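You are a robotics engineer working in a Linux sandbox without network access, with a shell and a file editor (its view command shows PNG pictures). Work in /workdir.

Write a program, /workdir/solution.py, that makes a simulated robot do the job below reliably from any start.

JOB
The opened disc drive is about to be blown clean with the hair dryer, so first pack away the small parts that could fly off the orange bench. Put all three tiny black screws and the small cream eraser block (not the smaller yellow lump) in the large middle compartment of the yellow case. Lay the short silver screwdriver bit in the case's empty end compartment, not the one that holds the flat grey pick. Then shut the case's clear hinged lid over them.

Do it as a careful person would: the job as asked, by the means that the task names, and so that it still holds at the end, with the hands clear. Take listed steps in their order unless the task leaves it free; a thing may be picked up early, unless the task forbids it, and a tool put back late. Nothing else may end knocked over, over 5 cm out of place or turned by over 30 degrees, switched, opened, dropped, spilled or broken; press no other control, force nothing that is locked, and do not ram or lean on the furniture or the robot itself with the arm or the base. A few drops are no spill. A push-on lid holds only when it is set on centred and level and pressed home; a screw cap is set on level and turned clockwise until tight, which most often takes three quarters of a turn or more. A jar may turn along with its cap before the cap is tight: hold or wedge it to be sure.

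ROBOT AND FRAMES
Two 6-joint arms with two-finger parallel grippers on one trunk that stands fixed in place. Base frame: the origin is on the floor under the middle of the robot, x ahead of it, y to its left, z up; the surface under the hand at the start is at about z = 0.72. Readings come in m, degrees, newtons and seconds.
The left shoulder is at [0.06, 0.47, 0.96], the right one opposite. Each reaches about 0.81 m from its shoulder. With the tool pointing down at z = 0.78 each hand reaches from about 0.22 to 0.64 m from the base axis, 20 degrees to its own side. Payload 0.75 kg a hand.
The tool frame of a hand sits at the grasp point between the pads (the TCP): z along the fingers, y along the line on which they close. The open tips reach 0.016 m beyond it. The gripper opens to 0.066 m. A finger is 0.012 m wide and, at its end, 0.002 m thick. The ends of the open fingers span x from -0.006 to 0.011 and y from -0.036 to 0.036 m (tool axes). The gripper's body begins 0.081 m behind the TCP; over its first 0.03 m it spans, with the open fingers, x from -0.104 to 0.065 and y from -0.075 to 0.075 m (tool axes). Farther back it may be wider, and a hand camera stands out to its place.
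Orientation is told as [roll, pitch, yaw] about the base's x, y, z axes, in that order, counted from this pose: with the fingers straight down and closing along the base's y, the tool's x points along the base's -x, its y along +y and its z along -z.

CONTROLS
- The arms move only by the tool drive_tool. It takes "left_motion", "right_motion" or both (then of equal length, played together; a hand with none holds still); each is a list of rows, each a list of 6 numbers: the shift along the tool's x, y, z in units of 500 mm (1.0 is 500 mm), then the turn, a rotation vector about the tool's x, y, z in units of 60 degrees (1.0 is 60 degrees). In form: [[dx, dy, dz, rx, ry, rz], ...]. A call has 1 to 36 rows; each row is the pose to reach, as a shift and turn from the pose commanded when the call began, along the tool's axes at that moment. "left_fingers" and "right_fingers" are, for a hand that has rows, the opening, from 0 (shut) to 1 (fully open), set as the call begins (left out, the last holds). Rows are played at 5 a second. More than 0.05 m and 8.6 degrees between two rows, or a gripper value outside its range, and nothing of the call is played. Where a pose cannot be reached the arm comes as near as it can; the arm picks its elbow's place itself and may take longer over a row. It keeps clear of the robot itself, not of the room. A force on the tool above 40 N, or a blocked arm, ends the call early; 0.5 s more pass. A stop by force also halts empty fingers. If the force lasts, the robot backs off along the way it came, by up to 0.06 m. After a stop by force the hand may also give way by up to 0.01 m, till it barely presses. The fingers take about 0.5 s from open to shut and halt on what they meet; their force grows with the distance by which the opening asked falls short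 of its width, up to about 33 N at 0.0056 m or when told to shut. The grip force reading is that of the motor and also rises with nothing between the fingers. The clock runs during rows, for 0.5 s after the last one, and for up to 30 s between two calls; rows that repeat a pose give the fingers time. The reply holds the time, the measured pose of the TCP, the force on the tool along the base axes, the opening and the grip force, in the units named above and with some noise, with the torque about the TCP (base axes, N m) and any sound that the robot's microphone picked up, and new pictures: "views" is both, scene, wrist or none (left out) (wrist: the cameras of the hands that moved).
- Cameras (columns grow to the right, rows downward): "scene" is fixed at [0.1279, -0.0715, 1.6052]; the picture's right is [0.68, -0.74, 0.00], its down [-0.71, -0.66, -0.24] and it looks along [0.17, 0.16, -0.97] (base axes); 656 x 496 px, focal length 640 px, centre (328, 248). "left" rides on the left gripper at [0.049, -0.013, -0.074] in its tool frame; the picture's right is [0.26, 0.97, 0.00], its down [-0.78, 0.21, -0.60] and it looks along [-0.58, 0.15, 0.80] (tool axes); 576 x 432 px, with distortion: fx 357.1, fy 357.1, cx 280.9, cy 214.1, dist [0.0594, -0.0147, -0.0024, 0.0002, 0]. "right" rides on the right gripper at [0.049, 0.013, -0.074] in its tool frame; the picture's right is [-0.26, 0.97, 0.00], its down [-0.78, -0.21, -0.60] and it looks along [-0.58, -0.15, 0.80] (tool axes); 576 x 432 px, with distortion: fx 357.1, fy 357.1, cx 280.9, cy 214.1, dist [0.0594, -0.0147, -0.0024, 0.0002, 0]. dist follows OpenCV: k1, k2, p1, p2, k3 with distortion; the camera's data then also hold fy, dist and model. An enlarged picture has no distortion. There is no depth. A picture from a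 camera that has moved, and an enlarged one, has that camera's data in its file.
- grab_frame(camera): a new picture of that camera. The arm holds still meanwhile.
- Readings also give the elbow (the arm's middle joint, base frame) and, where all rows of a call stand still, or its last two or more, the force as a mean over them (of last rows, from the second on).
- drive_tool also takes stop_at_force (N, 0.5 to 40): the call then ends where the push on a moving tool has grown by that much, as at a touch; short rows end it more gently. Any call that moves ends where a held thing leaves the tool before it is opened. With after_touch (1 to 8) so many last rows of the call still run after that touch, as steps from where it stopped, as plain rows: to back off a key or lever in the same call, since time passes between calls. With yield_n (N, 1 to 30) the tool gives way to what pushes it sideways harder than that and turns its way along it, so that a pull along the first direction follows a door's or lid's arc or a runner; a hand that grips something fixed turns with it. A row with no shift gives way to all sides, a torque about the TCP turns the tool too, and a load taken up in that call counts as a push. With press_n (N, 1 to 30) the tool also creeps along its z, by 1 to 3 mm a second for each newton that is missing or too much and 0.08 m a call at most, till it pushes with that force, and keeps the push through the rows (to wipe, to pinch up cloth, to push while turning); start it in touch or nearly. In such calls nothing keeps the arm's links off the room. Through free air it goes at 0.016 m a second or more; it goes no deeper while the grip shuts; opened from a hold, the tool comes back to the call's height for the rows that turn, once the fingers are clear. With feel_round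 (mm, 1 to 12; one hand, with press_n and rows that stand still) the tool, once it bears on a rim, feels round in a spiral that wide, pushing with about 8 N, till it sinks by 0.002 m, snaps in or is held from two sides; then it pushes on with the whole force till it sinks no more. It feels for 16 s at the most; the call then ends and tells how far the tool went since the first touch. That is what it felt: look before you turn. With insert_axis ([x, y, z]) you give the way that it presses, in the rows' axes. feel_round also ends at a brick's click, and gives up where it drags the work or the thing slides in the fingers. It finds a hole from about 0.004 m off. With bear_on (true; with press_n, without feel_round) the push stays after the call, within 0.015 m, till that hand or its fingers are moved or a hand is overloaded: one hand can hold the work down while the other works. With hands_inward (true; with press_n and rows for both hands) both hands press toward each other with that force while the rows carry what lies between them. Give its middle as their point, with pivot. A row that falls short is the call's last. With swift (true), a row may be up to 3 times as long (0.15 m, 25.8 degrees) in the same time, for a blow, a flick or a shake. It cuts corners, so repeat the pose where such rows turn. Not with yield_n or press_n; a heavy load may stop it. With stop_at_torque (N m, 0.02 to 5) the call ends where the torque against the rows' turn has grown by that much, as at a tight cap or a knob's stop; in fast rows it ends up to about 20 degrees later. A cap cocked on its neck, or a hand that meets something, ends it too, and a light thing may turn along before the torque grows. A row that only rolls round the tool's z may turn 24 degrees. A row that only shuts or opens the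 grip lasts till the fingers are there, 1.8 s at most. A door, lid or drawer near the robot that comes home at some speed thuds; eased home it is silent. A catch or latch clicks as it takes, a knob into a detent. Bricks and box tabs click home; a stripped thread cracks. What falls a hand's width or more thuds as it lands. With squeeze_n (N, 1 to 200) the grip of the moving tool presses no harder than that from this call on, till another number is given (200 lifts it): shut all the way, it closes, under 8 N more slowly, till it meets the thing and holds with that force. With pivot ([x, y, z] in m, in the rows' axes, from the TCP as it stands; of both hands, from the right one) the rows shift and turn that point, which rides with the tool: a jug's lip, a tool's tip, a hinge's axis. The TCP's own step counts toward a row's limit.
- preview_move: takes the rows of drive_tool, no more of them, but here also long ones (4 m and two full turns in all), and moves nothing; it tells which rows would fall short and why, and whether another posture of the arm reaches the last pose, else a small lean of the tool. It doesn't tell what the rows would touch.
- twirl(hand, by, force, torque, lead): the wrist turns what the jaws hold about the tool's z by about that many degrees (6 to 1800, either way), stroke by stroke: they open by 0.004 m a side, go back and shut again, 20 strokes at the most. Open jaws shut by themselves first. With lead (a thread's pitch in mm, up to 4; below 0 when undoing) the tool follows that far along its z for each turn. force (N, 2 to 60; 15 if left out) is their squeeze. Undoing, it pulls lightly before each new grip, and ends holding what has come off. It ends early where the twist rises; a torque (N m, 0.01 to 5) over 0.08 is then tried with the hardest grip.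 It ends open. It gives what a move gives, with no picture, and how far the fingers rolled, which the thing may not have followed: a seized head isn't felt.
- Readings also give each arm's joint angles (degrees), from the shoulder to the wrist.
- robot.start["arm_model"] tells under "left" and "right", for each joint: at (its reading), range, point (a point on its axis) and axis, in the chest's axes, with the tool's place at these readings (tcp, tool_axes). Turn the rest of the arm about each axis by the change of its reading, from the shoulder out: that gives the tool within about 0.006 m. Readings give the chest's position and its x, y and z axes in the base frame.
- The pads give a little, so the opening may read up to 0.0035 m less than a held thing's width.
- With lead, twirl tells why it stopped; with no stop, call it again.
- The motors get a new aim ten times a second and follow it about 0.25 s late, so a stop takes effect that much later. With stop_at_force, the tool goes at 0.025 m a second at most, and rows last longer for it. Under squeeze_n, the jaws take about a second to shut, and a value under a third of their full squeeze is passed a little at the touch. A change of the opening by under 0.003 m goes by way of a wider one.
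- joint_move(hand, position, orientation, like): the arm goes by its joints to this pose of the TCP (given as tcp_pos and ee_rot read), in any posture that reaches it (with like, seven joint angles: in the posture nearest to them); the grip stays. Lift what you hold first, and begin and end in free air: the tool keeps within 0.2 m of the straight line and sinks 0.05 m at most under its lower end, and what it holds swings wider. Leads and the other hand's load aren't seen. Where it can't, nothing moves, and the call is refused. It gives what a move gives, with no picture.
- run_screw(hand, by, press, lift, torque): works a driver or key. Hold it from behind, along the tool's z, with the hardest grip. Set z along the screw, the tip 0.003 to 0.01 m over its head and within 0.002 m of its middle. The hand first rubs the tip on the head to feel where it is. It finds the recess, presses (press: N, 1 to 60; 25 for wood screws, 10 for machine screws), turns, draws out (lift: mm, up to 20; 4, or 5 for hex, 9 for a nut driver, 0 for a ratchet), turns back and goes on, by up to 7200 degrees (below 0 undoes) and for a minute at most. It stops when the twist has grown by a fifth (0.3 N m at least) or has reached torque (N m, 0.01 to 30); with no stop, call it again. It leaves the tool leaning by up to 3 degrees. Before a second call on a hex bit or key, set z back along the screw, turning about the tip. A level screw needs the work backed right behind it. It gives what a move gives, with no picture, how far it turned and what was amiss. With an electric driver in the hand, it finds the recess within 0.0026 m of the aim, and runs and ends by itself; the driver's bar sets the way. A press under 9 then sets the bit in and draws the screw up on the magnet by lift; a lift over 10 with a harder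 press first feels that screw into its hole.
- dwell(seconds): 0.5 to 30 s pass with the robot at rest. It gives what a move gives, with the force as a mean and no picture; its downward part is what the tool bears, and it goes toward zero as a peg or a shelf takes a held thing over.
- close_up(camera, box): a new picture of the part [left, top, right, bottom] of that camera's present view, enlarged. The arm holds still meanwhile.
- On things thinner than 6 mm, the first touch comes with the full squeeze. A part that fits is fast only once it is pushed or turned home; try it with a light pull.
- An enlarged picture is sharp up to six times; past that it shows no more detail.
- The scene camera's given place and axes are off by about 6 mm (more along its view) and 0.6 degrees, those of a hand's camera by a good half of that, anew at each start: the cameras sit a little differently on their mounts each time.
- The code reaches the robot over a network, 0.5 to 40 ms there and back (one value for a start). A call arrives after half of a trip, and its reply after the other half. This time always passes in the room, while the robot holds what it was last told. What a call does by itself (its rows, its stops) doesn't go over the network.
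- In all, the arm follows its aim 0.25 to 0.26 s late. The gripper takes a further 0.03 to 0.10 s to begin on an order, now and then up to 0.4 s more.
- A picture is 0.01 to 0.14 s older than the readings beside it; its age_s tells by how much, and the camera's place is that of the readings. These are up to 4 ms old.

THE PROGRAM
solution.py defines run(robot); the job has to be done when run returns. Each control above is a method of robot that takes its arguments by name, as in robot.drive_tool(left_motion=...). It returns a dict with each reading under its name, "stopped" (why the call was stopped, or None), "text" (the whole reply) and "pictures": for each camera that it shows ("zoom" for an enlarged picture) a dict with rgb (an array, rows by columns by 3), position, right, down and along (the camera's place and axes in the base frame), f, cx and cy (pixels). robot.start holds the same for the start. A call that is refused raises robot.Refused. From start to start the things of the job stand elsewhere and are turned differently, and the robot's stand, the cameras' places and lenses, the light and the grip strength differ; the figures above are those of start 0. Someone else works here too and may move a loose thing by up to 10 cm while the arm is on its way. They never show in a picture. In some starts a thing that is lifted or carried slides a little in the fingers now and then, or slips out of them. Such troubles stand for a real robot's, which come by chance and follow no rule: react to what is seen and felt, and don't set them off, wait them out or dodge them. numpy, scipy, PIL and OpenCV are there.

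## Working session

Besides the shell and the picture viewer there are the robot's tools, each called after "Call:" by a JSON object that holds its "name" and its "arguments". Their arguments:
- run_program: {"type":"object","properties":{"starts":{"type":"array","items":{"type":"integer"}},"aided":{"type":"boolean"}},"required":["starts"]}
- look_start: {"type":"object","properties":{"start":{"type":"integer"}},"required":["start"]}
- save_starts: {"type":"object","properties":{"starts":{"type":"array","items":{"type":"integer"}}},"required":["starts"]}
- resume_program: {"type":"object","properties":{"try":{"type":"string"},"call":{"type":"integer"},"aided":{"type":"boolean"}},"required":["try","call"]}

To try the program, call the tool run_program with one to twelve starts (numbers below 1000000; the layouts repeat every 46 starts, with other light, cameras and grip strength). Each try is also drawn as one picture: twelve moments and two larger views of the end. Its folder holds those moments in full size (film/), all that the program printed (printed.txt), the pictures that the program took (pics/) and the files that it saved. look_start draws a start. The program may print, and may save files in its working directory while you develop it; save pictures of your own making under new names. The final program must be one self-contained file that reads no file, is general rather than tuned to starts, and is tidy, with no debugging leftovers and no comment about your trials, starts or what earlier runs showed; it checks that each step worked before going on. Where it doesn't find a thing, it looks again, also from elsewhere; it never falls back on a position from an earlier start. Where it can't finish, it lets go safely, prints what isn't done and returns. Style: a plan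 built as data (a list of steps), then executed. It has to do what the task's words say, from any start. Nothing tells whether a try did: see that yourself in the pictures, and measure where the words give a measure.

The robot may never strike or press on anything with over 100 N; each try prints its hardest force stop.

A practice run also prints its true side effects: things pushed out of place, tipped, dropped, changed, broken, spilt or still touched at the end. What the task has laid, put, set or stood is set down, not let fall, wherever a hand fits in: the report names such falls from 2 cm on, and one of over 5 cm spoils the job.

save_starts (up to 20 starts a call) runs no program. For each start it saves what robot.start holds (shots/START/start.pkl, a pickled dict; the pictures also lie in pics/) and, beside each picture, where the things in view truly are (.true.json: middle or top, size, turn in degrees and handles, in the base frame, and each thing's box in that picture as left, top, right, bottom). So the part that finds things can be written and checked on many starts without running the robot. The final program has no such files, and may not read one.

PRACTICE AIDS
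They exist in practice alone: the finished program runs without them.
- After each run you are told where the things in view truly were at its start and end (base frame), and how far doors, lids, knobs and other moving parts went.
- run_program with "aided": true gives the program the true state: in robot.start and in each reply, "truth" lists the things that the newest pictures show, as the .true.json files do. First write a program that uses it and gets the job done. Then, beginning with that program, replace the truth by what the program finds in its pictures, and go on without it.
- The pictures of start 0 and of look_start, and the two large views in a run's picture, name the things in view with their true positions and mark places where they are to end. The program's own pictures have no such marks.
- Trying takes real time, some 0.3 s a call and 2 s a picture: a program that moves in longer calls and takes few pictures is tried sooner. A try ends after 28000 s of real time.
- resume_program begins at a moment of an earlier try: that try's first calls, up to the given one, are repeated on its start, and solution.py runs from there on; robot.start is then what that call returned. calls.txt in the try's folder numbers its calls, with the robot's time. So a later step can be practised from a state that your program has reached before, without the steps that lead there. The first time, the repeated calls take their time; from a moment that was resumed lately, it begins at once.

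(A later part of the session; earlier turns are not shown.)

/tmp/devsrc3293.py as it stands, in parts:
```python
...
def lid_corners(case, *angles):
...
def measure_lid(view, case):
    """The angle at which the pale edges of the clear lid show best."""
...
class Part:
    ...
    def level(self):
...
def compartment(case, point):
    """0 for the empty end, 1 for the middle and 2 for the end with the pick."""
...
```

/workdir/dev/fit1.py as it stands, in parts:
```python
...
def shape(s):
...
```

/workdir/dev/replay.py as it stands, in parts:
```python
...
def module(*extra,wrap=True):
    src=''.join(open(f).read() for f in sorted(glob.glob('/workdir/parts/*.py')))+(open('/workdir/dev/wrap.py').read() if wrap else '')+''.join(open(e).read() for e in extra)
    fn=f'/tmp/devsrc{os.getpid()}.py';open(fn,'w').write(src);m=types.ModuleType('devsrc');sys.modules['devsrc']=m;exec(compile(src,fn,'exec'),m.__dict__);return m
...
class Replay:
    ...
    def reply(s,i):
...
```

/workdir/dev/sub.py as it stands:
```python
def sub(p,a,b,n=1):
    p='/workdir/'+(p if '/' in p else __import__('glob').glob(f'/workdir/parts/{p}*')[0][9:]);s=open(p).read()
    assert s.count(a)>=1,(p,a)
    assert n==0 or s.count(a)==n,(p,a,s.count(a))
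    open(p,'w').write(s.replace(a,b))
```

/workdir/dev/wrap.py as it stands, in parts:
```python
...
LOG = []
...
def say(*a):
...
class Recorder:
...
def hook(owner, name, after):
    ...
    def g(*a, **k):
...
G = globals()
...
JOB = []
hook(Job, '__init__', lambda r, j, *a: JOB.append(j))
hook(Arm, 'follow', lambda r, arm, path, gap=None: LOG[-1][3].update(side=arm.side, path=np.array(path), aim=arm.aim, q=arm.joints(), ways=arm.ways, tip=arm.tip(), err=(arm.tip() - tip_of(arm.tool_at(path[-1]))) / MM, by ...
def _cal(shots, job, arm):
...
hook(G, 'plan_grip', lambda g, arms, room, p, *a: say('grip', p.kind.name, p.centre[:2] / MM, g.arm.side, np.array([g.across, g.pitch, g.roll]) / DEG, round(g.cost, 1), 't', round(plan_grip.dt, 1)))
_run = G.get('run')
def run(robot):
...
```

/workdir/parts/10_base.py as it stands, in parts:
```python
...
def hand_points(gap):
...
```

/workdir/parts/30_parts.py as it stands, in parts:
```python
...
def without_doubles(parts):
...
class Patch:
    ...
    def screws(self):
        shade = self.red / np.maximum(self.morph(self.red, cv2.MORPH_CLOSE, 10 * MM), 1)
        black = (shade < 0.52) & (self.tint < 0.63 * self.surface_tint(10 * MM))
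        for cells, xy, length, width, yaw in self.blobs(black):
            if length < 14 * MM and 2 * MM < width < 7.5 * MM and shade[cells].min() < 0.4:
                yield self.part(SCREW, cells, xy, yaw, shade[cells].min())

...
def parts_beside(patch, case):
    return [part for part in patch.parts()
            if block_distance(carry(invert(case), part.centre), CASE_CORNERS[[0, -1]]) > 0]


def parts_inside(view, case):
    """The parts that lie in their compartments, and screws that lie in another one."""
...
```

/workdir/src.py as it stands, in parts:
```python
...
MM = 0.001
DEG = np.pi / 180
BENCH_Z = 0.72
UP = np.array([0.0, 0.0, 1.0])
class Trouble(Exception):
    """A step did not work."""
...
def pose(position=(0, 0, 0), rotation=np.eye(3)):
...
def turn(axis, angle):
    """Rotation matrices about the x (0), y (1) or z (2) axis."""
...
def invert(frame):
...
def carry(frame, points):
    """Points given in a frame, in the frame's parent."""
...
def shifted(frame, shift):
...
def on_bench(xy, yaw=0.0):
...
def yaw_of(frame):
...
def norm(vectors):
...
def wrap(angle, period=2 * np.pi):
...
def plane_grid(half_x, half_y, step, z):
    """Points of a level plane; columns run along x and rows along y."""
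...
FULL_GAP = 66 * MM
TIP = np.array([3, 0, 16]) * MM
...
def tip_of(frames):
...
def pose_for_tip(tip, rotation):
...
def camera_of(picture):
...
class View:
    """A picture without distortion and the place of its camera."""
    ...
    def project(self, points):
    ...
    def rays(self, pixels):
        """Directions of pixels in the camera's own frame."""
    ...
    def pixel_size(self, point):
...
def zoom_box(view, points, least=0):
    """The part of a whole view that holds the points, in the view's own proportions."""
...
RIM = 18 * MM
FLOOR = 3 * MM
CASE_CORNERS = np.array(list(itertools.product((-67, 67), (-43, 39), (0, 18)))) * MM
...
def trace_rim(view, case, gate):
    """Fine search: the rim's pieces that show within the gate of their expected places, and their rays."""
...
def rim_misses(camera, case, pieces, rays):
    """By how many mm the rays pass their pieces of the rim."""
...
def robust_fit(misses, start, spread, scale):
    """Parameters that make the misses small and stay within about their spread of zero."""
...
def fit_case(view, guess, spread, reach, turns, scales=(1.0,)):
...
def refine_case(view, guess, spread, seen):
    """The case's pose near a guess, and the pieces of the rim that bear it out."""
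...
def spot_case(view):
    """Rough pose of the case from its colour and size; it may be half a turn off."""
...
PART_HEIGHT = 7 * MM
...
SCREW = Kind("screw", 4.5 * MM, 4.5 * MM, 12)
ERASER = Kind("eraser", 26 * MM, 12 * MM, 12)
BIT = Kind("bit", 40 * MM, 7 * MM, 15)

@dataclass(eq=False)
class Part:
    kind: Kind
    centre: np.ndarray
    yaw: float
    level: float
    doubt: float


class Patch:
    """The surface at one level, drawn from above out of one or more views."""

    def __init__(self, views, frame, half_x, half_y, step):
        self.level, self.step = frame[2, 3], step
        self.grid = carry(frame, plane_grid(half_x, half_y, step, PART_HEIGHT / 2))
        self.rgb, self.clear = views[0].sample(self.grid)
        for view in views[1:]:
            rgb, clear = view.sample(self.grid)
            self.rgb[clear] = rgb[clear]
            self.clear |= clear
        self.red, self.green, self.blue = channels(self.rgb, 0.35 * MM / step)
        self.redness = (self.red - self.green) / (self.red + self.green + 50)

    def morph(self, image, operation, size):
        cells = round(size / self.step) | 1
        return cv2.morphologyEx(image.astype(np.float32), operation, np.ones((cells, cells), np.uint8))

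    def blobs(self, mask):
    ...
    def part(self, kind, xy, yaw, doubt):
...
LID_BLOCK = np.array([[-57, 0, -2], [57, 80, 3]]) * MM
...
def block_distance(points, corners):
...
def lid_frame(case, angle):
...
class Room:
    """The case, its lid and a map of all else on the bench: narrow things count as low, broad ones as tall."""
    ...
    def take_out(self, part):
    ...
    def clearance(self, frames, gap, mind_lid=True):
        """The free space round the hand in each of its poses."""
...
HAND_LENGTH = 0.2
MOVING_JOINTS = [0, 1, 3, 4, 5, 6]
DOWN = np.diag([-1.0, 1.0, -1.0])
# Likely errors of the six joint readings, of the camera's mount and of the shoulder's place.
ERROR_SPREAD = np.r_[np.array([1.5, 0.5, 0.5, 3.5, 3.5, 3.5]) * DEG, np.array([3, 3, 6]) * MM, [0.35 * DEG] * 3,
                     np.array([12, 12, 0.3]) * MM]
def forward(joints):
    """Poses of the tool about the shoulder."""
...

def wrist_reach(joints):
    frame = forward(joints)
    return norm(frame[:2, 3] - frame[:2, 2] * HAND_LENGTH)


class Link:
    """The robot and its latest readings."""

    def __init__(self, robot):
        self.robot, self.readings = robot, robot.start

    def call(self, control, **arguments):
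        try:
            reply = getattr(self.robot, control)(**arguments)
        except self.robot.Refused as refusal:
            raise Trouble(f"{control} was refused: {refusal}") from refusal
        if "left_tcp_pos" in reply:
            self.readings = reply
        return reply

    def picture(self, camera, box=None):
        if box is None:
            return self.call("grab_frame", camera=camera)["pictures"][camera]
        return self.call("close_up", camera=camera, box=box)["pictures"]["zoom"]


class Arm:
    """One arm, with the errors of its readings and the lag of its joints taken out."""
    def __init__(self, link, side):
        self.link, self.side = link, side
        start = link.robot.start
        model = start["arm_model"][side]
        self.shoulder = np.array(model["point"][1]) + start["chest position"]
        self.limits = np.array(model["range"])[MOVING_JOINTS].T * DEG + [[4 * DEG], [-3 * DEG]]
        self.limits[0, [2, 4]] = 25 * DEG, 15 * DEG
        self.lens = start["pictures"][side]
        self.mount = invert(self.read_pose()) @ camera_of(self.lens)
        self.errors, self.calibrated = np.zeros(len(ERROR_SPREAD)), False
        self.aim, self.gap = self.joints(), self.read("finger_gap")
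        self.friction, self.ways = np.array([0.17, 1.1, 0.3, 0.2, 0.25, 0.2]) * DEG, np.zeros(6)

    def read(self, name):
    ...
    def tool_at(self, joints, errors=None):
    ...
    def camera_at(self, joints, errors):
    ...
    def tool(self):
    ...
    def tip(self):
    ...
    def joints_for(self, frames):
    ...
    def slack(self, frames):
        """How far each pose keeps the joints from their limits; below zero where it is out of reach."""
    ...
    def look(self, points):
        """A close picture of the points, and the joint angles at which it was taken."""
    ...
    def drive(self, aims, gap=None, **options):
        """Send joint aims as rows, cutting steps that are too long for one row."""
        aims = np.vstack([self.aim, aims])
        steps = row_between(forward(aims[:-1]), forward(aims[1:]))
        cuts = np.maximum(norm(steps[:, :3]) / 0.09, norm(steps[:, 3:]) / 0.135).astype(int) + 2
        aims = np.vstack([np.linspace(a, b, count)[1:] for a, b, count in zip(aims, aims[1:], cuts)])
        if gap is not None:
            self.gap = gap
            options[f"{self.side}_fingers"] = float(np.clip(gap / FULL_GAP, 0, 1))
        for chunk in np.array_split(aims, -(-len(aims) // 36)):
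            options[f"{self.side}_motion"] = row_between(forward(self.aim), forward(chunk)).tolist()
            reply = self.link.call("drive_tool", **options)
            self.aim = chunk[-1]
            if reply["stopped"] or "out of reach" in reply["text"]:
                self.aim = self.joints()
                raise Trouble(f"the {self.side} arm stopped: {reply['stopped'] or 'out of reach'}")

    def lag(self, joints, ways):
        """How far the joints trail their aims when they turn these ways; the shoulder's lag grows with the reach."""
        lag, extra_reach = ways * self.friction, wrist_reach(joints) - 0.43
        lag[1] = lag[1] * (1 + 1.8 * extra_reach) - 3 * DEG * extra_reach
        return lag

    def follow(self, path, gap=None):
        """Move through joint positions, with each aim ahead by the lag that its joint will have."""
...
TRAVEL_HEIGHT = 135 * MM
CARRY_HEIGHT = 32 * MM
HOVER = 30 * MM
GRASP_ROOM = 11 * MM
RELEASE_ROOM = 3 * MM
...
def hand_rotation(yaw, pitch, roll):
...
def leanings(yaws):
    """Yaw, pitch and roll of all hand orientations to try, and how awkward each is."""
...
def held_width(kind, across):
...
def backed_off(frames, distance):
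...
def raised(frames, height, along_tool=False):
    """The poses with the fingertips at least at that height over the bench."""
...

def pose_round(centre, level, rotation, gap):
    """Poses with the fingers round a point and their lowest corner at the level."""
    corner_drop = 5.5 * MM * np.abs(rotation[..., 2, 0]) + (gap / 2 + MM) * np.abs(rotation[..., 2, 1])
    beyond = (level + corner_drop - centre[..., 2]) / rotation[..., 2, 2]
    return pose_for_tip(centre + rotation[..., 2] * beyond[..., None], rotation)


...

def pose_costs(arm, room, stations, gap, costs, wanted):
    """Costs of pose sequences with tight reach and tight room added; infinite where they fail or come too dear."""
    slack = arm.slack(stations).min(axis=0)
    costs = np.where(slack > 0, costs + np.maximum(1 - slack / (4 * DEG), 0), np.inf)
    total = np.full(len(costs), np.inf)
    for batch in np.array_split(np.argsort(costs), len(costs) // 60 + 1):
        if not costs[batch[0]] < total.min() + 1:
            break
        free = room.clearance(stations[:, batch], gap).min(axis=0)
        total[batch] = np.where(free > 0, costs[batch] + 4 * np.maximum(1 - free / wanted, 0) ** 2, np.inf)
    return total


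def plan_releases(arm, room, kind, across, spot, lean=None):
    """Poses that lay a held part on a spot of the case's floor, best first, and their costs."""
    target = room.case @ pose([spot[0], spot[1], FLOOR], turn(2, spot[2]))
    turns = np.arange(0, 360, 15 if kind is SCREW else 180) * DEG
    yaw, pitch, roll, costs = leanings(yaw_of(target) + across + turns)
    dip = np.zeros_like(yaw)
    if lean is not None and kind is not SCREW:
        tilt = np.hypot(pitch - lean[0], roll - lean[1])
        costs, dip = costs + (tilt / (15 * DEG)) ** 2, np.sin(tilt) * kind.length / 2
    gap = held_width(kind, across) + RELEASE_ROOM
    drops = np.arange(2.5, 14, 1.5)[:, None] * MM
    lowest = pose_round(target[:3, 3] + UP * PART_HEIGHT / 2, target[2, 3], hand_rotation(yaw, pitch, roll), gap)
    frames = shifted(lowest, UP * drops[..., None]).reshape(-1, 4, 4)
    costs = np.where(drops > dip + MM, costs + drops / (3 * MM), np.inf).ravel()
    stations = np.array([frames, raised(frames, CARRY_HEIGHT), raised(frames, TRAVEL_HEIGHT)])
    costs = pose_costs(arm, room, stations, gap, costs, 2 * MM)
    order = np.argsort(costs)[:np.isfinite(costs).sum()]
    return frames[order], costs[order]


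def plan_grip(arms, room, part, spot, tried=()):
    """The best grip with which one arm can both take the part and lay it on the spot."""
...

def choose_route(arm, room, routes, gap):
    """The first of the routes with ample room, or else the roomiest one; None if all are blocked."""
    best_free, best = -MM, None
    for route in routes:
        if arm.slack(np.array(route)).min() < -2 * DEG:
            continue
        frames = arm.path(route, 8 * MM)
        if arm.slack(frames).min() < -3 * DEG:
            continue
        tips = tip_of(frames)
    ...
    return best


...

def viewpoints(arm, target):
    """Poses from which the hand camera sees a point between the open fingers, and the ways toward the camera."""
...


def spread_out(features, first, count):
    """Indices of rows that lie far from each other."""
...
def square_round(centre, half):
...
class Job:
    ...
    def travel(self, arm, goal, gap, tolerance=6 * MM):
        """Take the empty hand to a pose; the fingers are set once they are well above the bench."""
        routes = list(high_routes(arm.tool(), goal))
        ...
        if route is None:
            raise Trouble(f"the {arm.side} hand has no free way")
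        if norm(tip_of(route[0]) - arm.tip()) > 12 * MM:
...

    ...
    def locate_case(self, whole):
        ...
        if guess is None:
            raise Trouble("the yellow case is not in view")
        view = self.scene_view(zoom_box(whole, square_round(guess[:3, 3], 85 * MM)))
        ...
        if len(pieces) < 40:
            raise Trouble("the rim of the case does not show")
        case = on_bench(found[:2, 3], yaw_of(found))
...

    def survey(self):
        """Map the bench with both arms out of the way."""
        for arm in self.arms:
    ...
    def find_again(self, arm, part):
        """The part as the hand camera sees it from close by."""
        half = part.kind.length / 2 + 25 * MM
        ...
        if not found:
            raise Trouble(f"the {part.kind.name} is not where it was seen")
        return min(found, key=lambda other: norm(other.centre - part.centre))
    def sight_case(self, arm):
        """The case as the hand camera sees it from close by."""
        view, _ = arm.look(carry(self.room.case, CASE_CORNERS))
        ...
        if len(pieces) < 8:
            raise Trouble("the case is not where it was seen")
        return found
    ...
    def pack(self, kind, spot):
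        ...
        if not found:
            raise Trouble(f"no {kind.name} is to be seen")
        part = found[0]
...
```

```bash
cd /workdir && python - <<'E'
import sys,re;sys.path.insert(0,'dev')
from sub import sub
sub('30','shade[cells].min() < 0.4:','shade[cells].min() < 0.34:')
sub('30','''    return [part for part in patch.parts()
            if block_distance(''','''    return [part for part in patch.parts()
            if part.doubt < 0.55 and block_distance(''')
s=open('parts/50_arm.py').read()
a=s.index('def wrist_reach');b=s.index('class Link')
s=s[:a]+'''def lag(joints, ways):
    """How far the joints trail their aims when they turn these ways; the shoulder's lag grows with the reach."""
    frame, lags = forward(joints), ways * FRICTION
    reach = norm(frame[:2, 3] - frame[:2, 2] * HAND_LENGTH)
    lags[1] += (1.3 * lags[1] - 3.2 * DEG) * (reach - 0.43)
    return lags


'''+s[b:]
s=s.replace('''DOWN = np.diag([-1.0, 1.0, -1.0])
''','''DOWN = np.diag([-1.0, 1.0, -1.0])
FRICTION = np.array([0.13, 1.05, 0.25, 0.06, 0.05, 0.05]) * DEG
''')
s=s.replace('''    """The robot and its latest readings."""

    def __init__(self, robot):
        self.robot, self.readings = robot, robot.start
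''','''    """The robot, its latest readings and the number of clicks that it has heard."""

    def __init__(self, robot):
        self.robot, self.readings, self.clicks = robot, robot.start, 0
''').replace('''            self.readings = reply
''','''            self.readings = reply
        self.clicks += "click" in str(reply.get("heard"))
''')
s=s.replace('''        self.errors, self.calibrated = np.zeros(len(ERROR_SPREAD)), False
''','''        self.errors = np.zeros(len(ERROR_SPREAD))
''').replace('''        self.friction, self.ways = np.array([0.17, 1.1, 0.3, 0.2, 0.25, 0.2]) * DEG, np.zeros(6)
''','''        self.lead, self.ways = np.zeros(6), np.zeros(6)
''').replace('25 * DEG, 15 * DEG','28 * DEG, 15 * DEG')
s=s.replace('''                self.aim = self.joints()
                raise''','''                self.aim, self.lead, self.ways = self.joints(), np.zeros(6), np.zeros(6)
                raise''')
s=s[:s.index('    def lag(self')]+'''    def follow(self, path, gap=None, learning=0.4):
        """Move through joint positions, with each aim ahead by the lag that its joint will have."""
        previous, aims = self.joints(), []
        for joints in path:
            ways = np.where(np.abs(joints - previous) > FRICTION / 5, np.sign(joints - previous), self.ways)
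            if ways[1] != self.ways[1]:
                aims.append(previous + self.lead + lag(previous, ways))
            aims.append(joints + self.lead + lag(joints, ways))
            self.ways, previous = ways, np.where((joints - previous) * ways > 0, joints, previous)
        self.drive(aims + aims[-1:] * min(len(aims), 3), gap)
        self.lead += learning * np.clip(path[-1] - self.joints(), -1.5 * DEG, 1.5 * DEG)

    def move(self, stations, pace=35 * MM, tolerance=6 * MM, gap=None):
        """Move through free air and correct what is missing at the end."""
        path = self.path(stations, pace)
        if self.slack(path).min() < -3.5 * DEG:
            raise Trouble(f"the {self.side} arm cannot reach there")
        self.follow(self.joints_for(path), gap)
        for allowed in tolerance + np.array([0, 0, 0, 0.5, 1, 2, 4]) * MM:
            if norm((tip_of(path[-1]) - self.tip()) * [1, 1, 0.6]) < allowed:
                return
            self.follow(self.joints_for(path[-1:]))
        raise Trouble(f"the {self.side} arm does not get to its place")

    def glide(self, stations, pace):
        """Move slowly where the hand may touch something, without making up for what holds it back."""
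        path = self.path(stations, pace)
        if self.slack(path).min() < -3.5 * DEG:
            raise Trouble(f"the {self.side} arm cannot reach there")
        self.follow(self.joints_for(path), learning=0)

    def feel_down(self, frame, depth, firmness=3.5 * MM):
        """Go down from a pose in small steps until the fingertips stay behind by that much, then ease off."""
        for sink in np.arange(0, depth + MM, 3 * MM):
            self.glide([shifted(frame, -UP * sink)], 20 * MM)
            if self.tip()[2] > tip_of(frame)[2] - sink + firmness:
                break
        self.follow([self.joints()], learning=0)

    def set_fingers(self, gap, rows, **options):
        self.drive([self.aim] * rows, gap, **options)

    def holds_something(self):
        return self.gap == 0 and self.read("finger_gap") > 0.35 * MM


'''
open('parts/50_arm.py','w').write(s)

s=open('parts/60_grips.py').read()
a=s.index('def pose_round');b=s.index('def pose_costs')
s=s[:a]+'''def pose_round(centre, rotation, gap):
    """Poses with the fingers round a part and their lowest corner level with its underside."""
    corner_drop = 5.5 * MM * np.abs(rotation[..., 2, 0]) + (gap / 2 + MM) * np.abs(rotation[..., 2, 1])
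    shift = -6 * MM * rotation[..., 2] / rotation[..., 2:, 2]
    shift[..., 2] = corner_drop - PART_HEIGHT / 2
    return pose_for_tip(centre + shift, rotation)


def grasp_pose(part, across, pitch, roll):
    gap = held_width(part.kind, np.ravel(across)[0]) + GRASP_ROOM
    return pose_round(part.centre, hand_rotation(part.yaw + across, pitch, roll), gap)


'''+s[b:]
s=s.replace('costs + np.maximum(1 - slack / (4 * DEG), 0), np.inf)','costs + 2 * np.maximum(1 - slack / (7 * DEG), 0) ** 2, np.inf)')
s=s.replace('target = room.case @ pose([spot[0], spot[1], FLOOR], turn(2, spot[2]))','target = room.case @ pose([spot[0] * MM, spot[1] * MM, FLOOR + PART_HEIGHT / 2], turn(2, spot[2] * DEG))')
s=s.replace('pose_round(target[:3, 3] + UP * PART_HEIGHT / 2, target[2, 3], hand_rotation','pose_round(target[:3, 3], hand_rotation')
a=s.index('def choose_route');b=s.index('def viewpoints')
s=s[:a]+'''def behind_lid(case, angle, rotations, distance):
    """Poses of the shut hand at a distance from the back of the lid, with the fingertips near its free edge."""
    lid, contact = lid_frame(case, angle), np.array([0, 62 * MM, 2 * MM + distance])
    points = (hand_points(0) - TIP) @ np.swapaxes(lid[:3, :3].T @ rotations, -1, -2)
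    over_lid = (points[..., 1] + contact[1] < LID_BLOCK[1, 1]) & (np.abs(points[..., 0]) < LID_BLOCK[1, 0])
    overlap = np.where(over_lid, -points[..., 2], 0).max(axis=-1)
    return pose_for_tip(carry(lid, contact) + overlap[:, None] * lid[:3, 2], rotations)


def plan_lid_push(arms, room):
    """The arm that swings the lid shut most easily, and its poses from behind the lid down to the rim."""
    yaw, pitch, roll, costs = leanings(yaw_of(room.case) + np.arange(0, 360, 15) * DEG)
    rotations = hand_rotation(yaw, pitch, roll)
    arcs = np.array([behind_lid(room.case, room.lid_angle, rotations, 16 * MM)]
                    + [behind_lid(room.case, angle, rotations, 0) for angle in np.linspace(room.lid_angle, 0, 12)])
    approach, pressed = np.array([arcs[0], raised(arcs[0], TRAVEL_HEIGHT)]), shifted(arcs[-1:], -UP * 15 * MM)
    costs = np.array([pose_costs(arm, room, approach, 0, np.where(
        arm.slack(np.vstack([arcs, pressed])).min(axis=0) > DEG, costs, np.inf), 6 * MM) for arm in arms])
    if not np.isfinite(costs.min()):
        raise Trouble("no arm can get behind the lid")
    side, best = np.unravel_index(costs.argmin(), costs.shape)
    return arms[side], arcs[:, best]


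def choose_route(arm, room, routes, gap):
    """The first of the routes with ample room, or else the roomiest one; None if all are blocked."""
    best_spare, best = -np.inf, None
    for route in routes:
        if arm.slack(np.array(route)).min() < -3 * DEG:
            continue
        frames = arm.path(route, 8 * MM)
        if arm.slack(frames).min() < -3 * DEG:
            continue
        tips = tip_of(frames)
        from_start = norm(tips - arm.tip())
        free = room.clearance(frames, gap)
        spare = (free - np.minimum(np.minimum(from_start, norm(tips - tips[-1])) / 4, 9 * MM)).min()
        if spare >= 0:
            return route
        if spare > best_spare and (free[from_start > 20 * MM] > -MM).all():
            best_spare, best = spare, route
    return best


def high_routes(start, goal):
    """Ways for an empty hand over everything on the bench."""
    for out, back in itertools.product((False, True), repeat=2):
        yield [raised(start, TRAVEL_HEIGHT, out), raised(goal, TRAVEL_HEIGHT, back), goal]


def low_routes(arm, case, goal):
    """Ways close over the bench and round the lid, so that a part that slips cannot fall far.

    Those that come in straight from the case's front go first, as they cross no other compartment.
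    """
    ring = carry(case, [[x * MM, y * MM, CARRY_HEIGHT] for x, y in itertools.product(
        (-170, -120, 0, 120), (-180, -120, 60)) if (x, y) != (0, 60)])
    start, end = arm.tip(), tip_of(goal)
    front = carry(case, [carry(invert(case), end)[0], 55 * MM, CARRY_HEIGHT])
    first, last = arm.joints(), arm.joints_for(goal)
    for ending in ([front, end], [end]):
        lines = [np.array([start, *via, *ending]) for count in range(3) for via in itertools.permutations(ring, count)]
        for line in sorted(lines, key=lambda points: norm(np.diff(points, axis=0)).sum())[:40]:
            covered = np.cumsum(norm(np.diff(line, axis=0)))
            shares = np.minimum(covered / covered[max(len(covered) - 2, 0)], 1)[:, None]
            yield list(pose_for_tip(line[1:], arm.tool_at(first + shares * (last - first))[:, :3, :3]))


'''+s[b:]
open('parts/60_grips.py','w').write(s)
E
cat > parts/70_job.py <<'E'
# ---------------------------------------------------------------- the job

WORK_MIDDLE, WORK_HALF = (0.45, 0.0), (0.27, 0.46)
SEARCH_RADIUS = 0.4


class Job:
    def __init__(self, robot):
        self.link = Link(robot)
        self.arms = {side: Arm(self.link, side) for side in ("left", "right")}
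        self.scene_fix = None
        self.room = None
        self.parts = []
        self.missed = []
        self.tried = []

    # ---- moving about

    def travel(self, arm, goal, gap, tolerance=6 * MM):
        """Take the empty hand to a pose; the fingers are set once they are well above the bench."""
        routes = list(high_routes(arm.tool(), goal))
        route = choose_route(arm, self.room, routes, min(gap, arm.gap)) if self.room else routes[0]
        if route is None:
            raise Trouble(f"the {arm.side} hand has no free way")
        if norm(tip_of(route[0]) - arm.tip()) > 12 * MM:
            arm.move(route[:1], 20 * MM, 12 * MM)
        if norm(tip_of(route[1]) - tip_of(goal)) > MM:
            arm.move(route[1:2], gap=gap)
            arm.move([goal], 20 * MM, tolerance)
        else:
            arm.move([goal], tolerance=tolerance, gap=gap)

    def park(self, but=None):
        for arm in self.arms.values():
            home = pose([0.28, 0.4 * np.sign(arm.shoulder[1]), 0.98], DOWN)
            if arm is not but and norm(arm.tip() - tip_of(home)) > 40 * MM:
                self.travel(arm, home, FULL_GAP, 20 * MM)

    def carry_over(self, arm, goals, width):
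        """Carry a held part to above the first of the poses to which a way is free; returns that pose."""
        for goal in goals:
            route = choose_route(arm, self.room, low_routes(arm, self.room.case, raised(goal, CARRY_HEIGHT)), width)
            if route:
                for station in route:
                    arm.move([station], 20 * MM, 4 * MM)
                return goal
        raise Trouble(f"the {arm.side} hand has no free way with its load")

    # ---- looking

    def scene_view(self, box=None):
        picture = self.link.picture("scene", box)
        return View(picture, (np.eye(4) if self.scene_fix is None else self.scene_fix) @ camera_of(picture))

    def locate_case(self, whole):
        """The case and a close view of it; the first time, the camera's place is corrected to make it lie level."""
        guess = spot_case(whole)
        if guess is None:
            raise Trouble("the yellow case is not in view")
        close = self.scene_view(zoom_box(whole, square_round(guess[:3, 3], 85 * MM)))
        first = self.scene_fix is None
        spread = np.r_[20 * MM, 20 * MM, np.array([20 * MM, 0.6 * DEG, 0.6 * DEG]) * (1 if first else 0.01), 5 * DEG]
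        fits = [fit_case(close, guess @ pose(rotation=turn(2, angle)), spread, 10 * MM, np.arange(-4, 5, 2) * DEG)
                for angle in (0, np.pi)]
        found, pieces = max(fits, key=lambda fit: len(fit[1]))
        if len(pieces) < 40:
            raise Trouble("the rim of the case does not show")
        case = on_bench(found[:2, 3], yaw_of(found))
        if first:
            self.scene_fix = case @ invert(found)
            whole.camera, close.camera = self.scene_fix @ whole.camera, self.scene_fix @ close.camera
        return case, close

    def bench_views(self, whole, case):
        """Enlarged views that cover the bench round the case."""
        size = np.array(whole.rgb.shape[1::-1])
        count = int(whole.pixel_size(case[:3, 3]) / (0.65 * MM)) + 1
        points = carry(on_bench(WORK_MIDDLE), plane_grid(*WORK_HALF, 20 * MM, 0)).reshape(-1, 3)
        tiles = np.unique(whole.project(points[norm(points - case[:3, 3]) < SEARCH_RADIUS]) * count // size, axis=0)
        boxes = [np.r_[np.maximum(tile * size / count - 4, 0), np.minimum((tile + 1) * size / count + 4, size)]
                 for tile in tiles if 0 <= tile.min() and tile.max() < count]
        return [self.scene_view([int(edge) for edge in box]) for box in boxes]

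    def survey(self):
        """Map the bench with both arms out of the way."""
        self.park()
        whole = self.scene_view()
        case, close = self.locate_case(whole)
        lid_view = self.scene_view(zoom_box(whole, lid_corners(case, *np.arange(0, 181, 30) * DEG)))
        patch = Patch(self.bench_views(whole, case), on_bench(WORK_MIDDLE), *WORK_HALF, 0.5 * MM)
        self.room = Room(case, measure_lid(lid_view, case), patch, whole)
        self.parts = parts_beside(patch, case) + parts_inside(close, case)

    def calibrate(self, side):
        """Find the errors of an arm's readings from views of the case's rim."""
        arm, case, shots = self.arms[side], self.room.case, []
        arm.errors = np.zeros_like(arm.errors)
        frames, _ = viewpoints(arm, case[:3, 3])
        if len(frames) < 6:
            raise Trouble(f"the {side} camera cannot get near the case")
        joints = arm.joints_for(frames)
        chosen = spread_out(joints * [2, 2, 1, 2, 2, 1], int(np.abs(joints[:, 5]).argmin()), 6)
        for k in sorted(chosen, key=lambda k: -joints[k, 5]):
            self.travel(arm, frames[k], FULL_GAP, 15 * MM)
            view, angles = arm.look(square_round(case[:3, 3], 85 * MM))
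            found, pieces = fit_case(view, case, np.r_[[30 * MM] * 3, [6 * DEG] * 3], 55 * MM,
                                     np.arange(-14, 15, 2) * DEG, np.arange(0.91, 1.1, 0.03))
            if len(pieces) > 25:
                shots.append(Shot(view, angles, trace_rim(view, found, MM)))
                fit_errors(arm, case, shots, 2.0)
        if len(shots) < 5 or refine_errors(arm, case, shots) < 5:
            raise Trouble(f"the {side} camera's views of the case do not agree")
        self.park()
        if norm(self.locate_case(self.scene_view())[0][:3, 3] - case[:3, 3]) > 3 * MM:
            raise Trouble("the case has moved meanwhile")

    def look_from_hand(self, arm, frame, target):
        """Add what a hand camera sees round a point to the known parts."""
        self.park(but=arm)
        self.travel(arm, frame, FULL_GAP, 15 * MM)
        view, _ = arm.look(square_round(target, 90 * MM))
        found = parts_beside(Patch([view], on_bench(target), 0.12, 0.12, 0.3 * MM), self.room.case)
        if norm(target - self.room.case[:3, 3]) < MM:
            found += parts_inside(view, self.room.case)
        self.parts = without_doubles(self.parts + found)

    def lookouts(self, target, count):
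        """Arms and poses for looks at a point, the first from straight above."""
        options = [(arm, frame, toward) for arm in self.arms.values() for frame, toward in zip(*viewpoints(arm, target))
                   if toward[2] > 0.8]
        ways = np.array([toward for _, _, toward in options])
        for k in spread_out(ways, int(ways[:, 2].argmax()), count) if options else ():
            yield *options[k][:2], target

    def search(self, enough, widely):
        """Look into the case with the hands, and then over the bench round it, until enough has been seen."""
        middle = self.room.case[:3, 3]
        targets = carry(on_bench(WORK_MIDDLE), plane_grid(0.15, 0.3, 0.15, 0)).reshape(-1, 3) if widely else ()
        targets = sorted((target for target in targets if not self.room.is_built_up(target)),
                         key=lambda target: norm(target - middle))
        for lookout in itertools.chain(self.lookouts(middle, 3), *(self.lookouts(target, 1) for target in targets)):
            if enough():
                return
            with suppress(Trouble):
                self.look_from_hand(*lookout)

    def find_again(self, arm, part):
        """The part as the hand camera sees it from close by."""
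        half = part.kind.length / 2 + 25 * MM
        view, _ = arm.look(square_round(part.centre, half))
        patch = Patch([view], on_bench(part.centre), half + 10 * MM, half + 10 * MM, 0.2 * MM, part.in_case)
        found = [other for other in patch.parts() if other.kind is part.kind
                 and norm(other.centre - part.centre) < (5 * MM if part.in_case else 14 * MM)
                 and (part.kind is SCREW or abs(wrap(other.yaw - part.yaw, np.pi)) < 15 * DEG)]
        if not found:
            self.missed.append(part)
            raise Trouble(f"the {part.kind.name} is not where it was seen")
        return min(found, key=lambda other: norm(other.centre - part.centre))

    def sight_case(self, arm):
        """The case as the hand camera sees it from close by."""
        view, _ = arm.look(carry(self.room.case, CASE_CORNERS))
        inside = Patch([view], shifted(self.room.case, UP * (RIM - PART_HEIGHT / 2)), 62 * MM, 34 * MM, MM)
        bench_showing = np.sum((inside.morph(inside.tint, cv2.MORPH_OPEN, 6 * MM) > 0.26) & inside.clear)
        view.clear[:] = 1
        spread = np.r_[2 * MM, 2 * MM, 0.5 * MM, 0.2 * DEG, 0.2 * DEG, 1.5 * DEG]
        found, pieces = refine_case(view, self.room.case, spread, trace_rim(view, self.room.case, 4 * MM))
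        if len(pieces) < 8 or bench_showing > 250:
            raise Trouble("the case is not where it was seen")
        return found

    # ---- handling a part

    def check_hold(self, part, grip):
        width, gap = held_width(part.kind, grip.across), grip.arm.read("finger_gap")
        if not grip.arm.holds_something() or not width - 4.5 * MM < gap < width + 3 * MM:
            raise Trouble(f"the {part.kind.name} is not properly in the fingers")

    def reach_for(self, part, grip):
        """Set the open fingers down round a part; returns the pose in which they touch the surface."""
        arm, gap = grip.arm, held_width(part.kind, grip.across) + GRASP_ROOM
        grasp = grasp_pose(part, grip.across, grip.pitch, grip.roll)
        self.tried.append(grasp)
        self.park(but=arm)
        self.travel(arm, backed_off(grasp, HOVER), gap, 3 * MM)
        seen = self.find_again(arm, part)
        seen.yaw = part.yaw + (part.kind is not SCREW) * wrap(seen.yaw - part.yaw, np.pi)
        grasp = grasp_pose(seen, grip.across, grip.pitch, grip.roll)
        arm.move([backed_off(grasp, 13 * MM)], 6 * MM, 2 * MM)
        arm.move([shifted(grasp, UP * 4 * MM)], 3 * MM, 1.5 * MM)
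        arm.feel_down(grasp, 6 * MM)
        return shifted(grasp, UP * np.clip(arm.tip()[2] - tip_of(grasp)[2], -MM, 2.5 * MM))

    def lay(self, part, grip, spot):
        arm, width = grip.arm, held_width(part.kind, grip.across)
        releases, _ = plan_releases(arm, self.room, part.kind, grip.across, spot, (grip.pitch, grip.roll))
        release = self.carry_over(arm, releases[:12], width)
        self.check_hold(part, grip)
        release = self.sight_case(arm) @ invert(self.room.case) @ release
        arm.move([raised(release, RIM + 6 * MM)], 5 * MM, 1.2 * MM)
        arm.glide([release], 3 * MM)
        if norm((arm.tip() - tip_of(release))[:2]) > 6 * MM or arm.tip()[2] > BENCH_Z + RIM + 3 * MM:
            raise Trouble(f"the {part.kind.name} does not go into its compartment")
        arm.set_fingers(width + RELEASE_ROOM, 4)
        arm.glide([raised(release, CARRY_HEIGHT)], 4 * MM)

    def put_back(self, arm, grasp):
        """Set down what the fingers hold, if possible where it came from."""
        width = arm.read("finger_gap")
        with suppress(Trouble):
            if norm(arm.tip() - tip_of(grasp)) > 50 * MM:
                arm.move([raised(arm.tool(), CARRY_HEIGHT)], 6 * MM)
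                self.carry_over(arm, [raised(grasp, CARRY_HEIGHT, True)], width)
            arm.move([backed_off(grasp, 8 * MM)], 6 * MM)
        with suppress(Trouble):
            arm.feel_down(arm.tool(), arm.tip()[2] - BENCH_Z)
        arm.set_fingers(width + GRASP_ROOM / 2, 4)

    def transfer(self, part, spot):
        self.room.take_out(part)
        grip = plan_grip(self.arms.values(), self.room, part, spot, self.tried)
        grasp = self.reach_for(part, grip)
        try:
            grip.arm.set_fingers(0, 6, squeeze_n=part.kind.squeeze)
            grip.arm.move([raised(grasp, CARRY_HEIGHT, True)], 6 * MM, 4 * MM)
            self.check_hold(part, grip)
            self.lay(part, grip, spot)
        except Trouble:
            if grip.arm.holds_something():
                self.put_back(grip.arm, grasp)
            raise

    # ---- the steps

    def loose(self, kind):
        """Parts that are still to be packed, the surest first, without those that close looks have ruled out."""
        parts = [part for part in self.parts if part.kind is kind and not part.packed
                 and sum(map(part.matches, self.missed)) < 3]
        return sorted(parts, key=lambda part: part.doubt)

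    def signs(self, kind, number):
        """Two signs that so many parts are packed: they show in their compartment, and they lie nowhere else."""
        packed = sum(part.kind is kind and part.packed for part in self.parts)
        return packed >= number, len(self.loose(kind)) <= len(kind.spots) - number

    def pack(self, kind, number):
        self.search(lambda: self.loose(kind) or all(self.signs(kind, number)), widely=True)
        if not all(self.signs(kind, number)):
            if not self.loose(kind):
                raise Trouble(f"no {kind.name} is to be seen")
            self.transfer(self.loose(kind)[0], kind.spots[number - 1])
            self.survey()
            self.search(lambda: self.signs(kind, number)[0], widely=False)
            if not any(self.signs(kind, number)):
                raise Trouble(f"the {kind.name} is not in its compartment")
        self.tried = []

    def check_contents(self, *kinds):
        for kind in kinds:
            if not any(self.signs(kind, len(kind.spots))):
                self.pack(kind, len(kind.spots))

    def shut_lid(self):
        arm, arc = plan_lid_push(list(self.arms.values()), self.room)
        self.park(but=arm)
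        self.travel(arm, arc[0], 0, 3 * MM)
        clicks, self.room.lid_angle = self.link.clicks, 0.0
        arm.glide(arc[1:], 5 * MM)
        for firmness in (4 * MM, 10 * MM):
            if self.link.clicks == clicks:
                arm.feel_down(arc[-1], 15 * MM, firmness)
        caught = self.link.clicks > clicks or arm.tip()[2] < tip_of(arc[-1])[2] + 4 * MM
        arm.glide([raised(arc[-1], 45 * MM)], 5 * MM)
        self.survey()
        if not caught or self.room.lid_angle > 12 * DEG:
            raise Trouble("the lid has not caught")


@dataclass(frozen=True)
class Step:
    what: str
    action: Callable
    arguments: tuple = ()
    tries: int = 3


PLAN = [
    Step("map the bench", Job.survey),
    Step("calibrate the left arm", Job.calibrate, ("left",)),
    Step("calibrate the right arm", Job.calibrate, ("right",)),
    Step("put the first screw in the middle compartment", Job.pack, (SCREW, 1), tries=6),
    Step("put the second screw in the middle compartment", Job.pack, (SCREW, 2), tries=6),
    Step("put the third screw in the middle compartment", Job.pack, (SCREW, 3), tries=6),
    Step("put the eraser in the middle compartment", Job.pack, (ERASER, 1), tries=6),
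    Step("lay the bit in the empty end compartment", Job.pack, (BIT, 1), tries=6),
    Step("check that no part is left out", Job.check_contents, (SCREW, ERASER, BIT)),
    Step("shut the lid", Job.shut_lid),
    Step("take the hands clear", Job.park),
]


def carry_out(job, step):
    """Whether the step worked; after each failure the arms withdraw and the bench is mapped anew."""
    for _ in range(step.tries):
        try:
            step.action(job, *step.arguments)
            return True
        except Trouble as trouble:
            print(f"Could not {step.what} at this attempt: {trouble}.")
        with suppress(Trouble):
            job.survey()
    return False


def run(robot):
    job = Job(robot)
    for number, step in enumerate(PLAN):
        if not carry_out(job, step):
            print("Not done: " + "; ".join(left.what for left in PLAN[number:]) + ".")
            return
    print("The screws, the eraser and the bit are packed and the lid is shut.")
E
python - <<'E'
s=open('/workdir/dev/wrap.py').read()
a=s.index("hook(Arm, 'follow'");b=s.index("_run = G.get")
s=s[:a]+'''hook(Arm, 'follow', lambda r, arm, path, gap=None, learning=.4: LOG[-1][3].update(side=arm.side, path=np.array(path), aim=arm.aim, q=arm.joints(), ways=arm.ways, tip=arm.tip(), lead=arm.lead.copy(), press=not learning, err=(arm.tip() - tip_of(arm.tool_at(path[-1]))) / MM, by=sys._getframe(2).f_code.co_name + '/' + sys._getframe(3).f_code.co_name))
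def _cal(n, arm, case, shots):
    e = arm.errors; say('cal', arm.side, e[:6] / DEG, e[6:9] / MM, e[9:12] / DEG, e[12:] / MM, n, [(len(s.seen[0]), round(float(np.sqrt(np.mean(s.misses(arm, case, e) ** 2))), 2)) for s in shots]); LOG[-1][3].update(errors=e)
hook(G, 'refine_errors', _cal)
def _pp(j, p): return p.kind.name[0] + ('+' if p.packed else '?' if p.in_case else '') + '(%d,%d|%.2f)' % (*((carry(invert(j.room.case), p.centre) if p.in_case else p.centre)[:2] / MM), p.doubt)
def _sur(r, j):
    say('survey', j.room.case[:2, 3] / MM, round(yaw_of(j.room.case) / DEG, 1), 'lid', round(j.room.lid_angle / DEG), *[_pp(j, p) for p in j.parts]); LOG[-1][3].update(case=j.room.case, fix=j.scene_fix)
hook(Job, 'survey', _sur)
hook(Job, 'look_from_hand', lambda r, j, arm, f, t: say('  handlook', arm.side, t[:2] / MM, *[_pp(j, p) for p in j.parts]))
hook(Job, 'find_again', lambda r, j, arm, p: (say('  seen', p.kind.name, (r.centre - p.centre)[:2] / MM, round(wrap(r.yaw - p.yaw, np.pi) / DEG, 1)), LOG[-1][3].update(kind=p.kind.name, centre=r.centre, yaw=r.yaw)))
hook(Job, 'sight_case', lambda r, j, arm: say('  case off', (invert(j.room.case) @ r)[:3, 3] / MM, round(yaw_of(invert(j.room.case) @ r) / DEG, 1)))
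hook(Job, 'check_hold', lambda r, j, part, g: say('  holds', g.arm.read('finger_gap'), 'z', round((g.arm.tip()[2] - BENCH_Z) / MM)))
hook(Arm, 'feel_down', lambda r, arm, f, *a, **k: say('  touch', (arm.tip() - tip_of(f)) / MM))
def _glide(r, arm, st, pace):
    if pace < 10 * MM: c = invert(JOB[0].room.case); say('  glide', carry(c, tip_of(st[-1])) / MM, 'err', c[:3, :3] @ (arm.tip() - tip_of(st[-1])) / MM)
hook(Arm, 'glide', _glide)
hook(G, 'plan_grip', lambda g, arms, room, p, *a: say('grip', p.kind.name, p.centre[:2] / MM, g.arm.side, np.array([g.across, g.pitch, g.roll]) / DEG, round(g.cost, 1), 't', round(plan_grip.dt, 1)))
hook(G, 'plan_lid_push', lambda r, arms, room: say('lid', r[0].side, (invert(room.case) @ r[1][0])[:3, [0, 2]].T.ravel(), 't', round(plan_lid_push.dt, 1)))
hook(Trouble, '__init__', lambda r, t, msg: say('TROUBLE', msg))
PLAN = [Step(s.what, getattr(Job, s.action.__name__), s.arguments, s.tries) for s in PLAN]
'''+s[b:]
open('/workdir/dev/wrap.py','w').write(s)
s=open('/workdir/parts/50_arm.py').read()
s+='''@dataclass(eq=False)
class Shot:
    """A view of the case from a hand, the joint angles for it, and the pieces of the rim with their rays."""
    view: View
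    joints: np.ndarray
    seen: tuple

    def misses(self, arm, case, errors):
        return rim_misses(arm.camera_at(self.joints, errors), case, *self.seen)


def fit_errors(arm, case, shots, scale):
    arm.errors = robust_fit(lambda errors: np.concatenate([shot.misses(arm, case, errors) for shot in shots]),
                            arm.errors, ERROR_SPREAD, scale)


def refine_errors(arm, case, shots):
    """Trace the rim anew and fit again; returns how many shots bear the result out."""
    for gate, scale in ((2.5 * MM, 1.0), (1.5 * MM, 0.7)):
        for shot in shots:
            shot.view.camera = arm.camera_at(shot.joints, arm.errors)
            shot.seen = trace_rim(shot.view, case, gate)
        fit_errors(arm, case, shots, scale)
    return sum(np.sum(np.abs(shot.misses(arm, case, arm.errors)) < 1) > 25 for shot in shots)


'''
open('/workdir/parts/50_arm.py','w').write(s)
E
bash dev/build.sh && python -c "
import sys;sys.path.insert(0,'dev')
from replay import *
m=module();print('ok')"; wc -l src.py; awk 'length>120' src.py
```

```text
ok
1279 src.py
```

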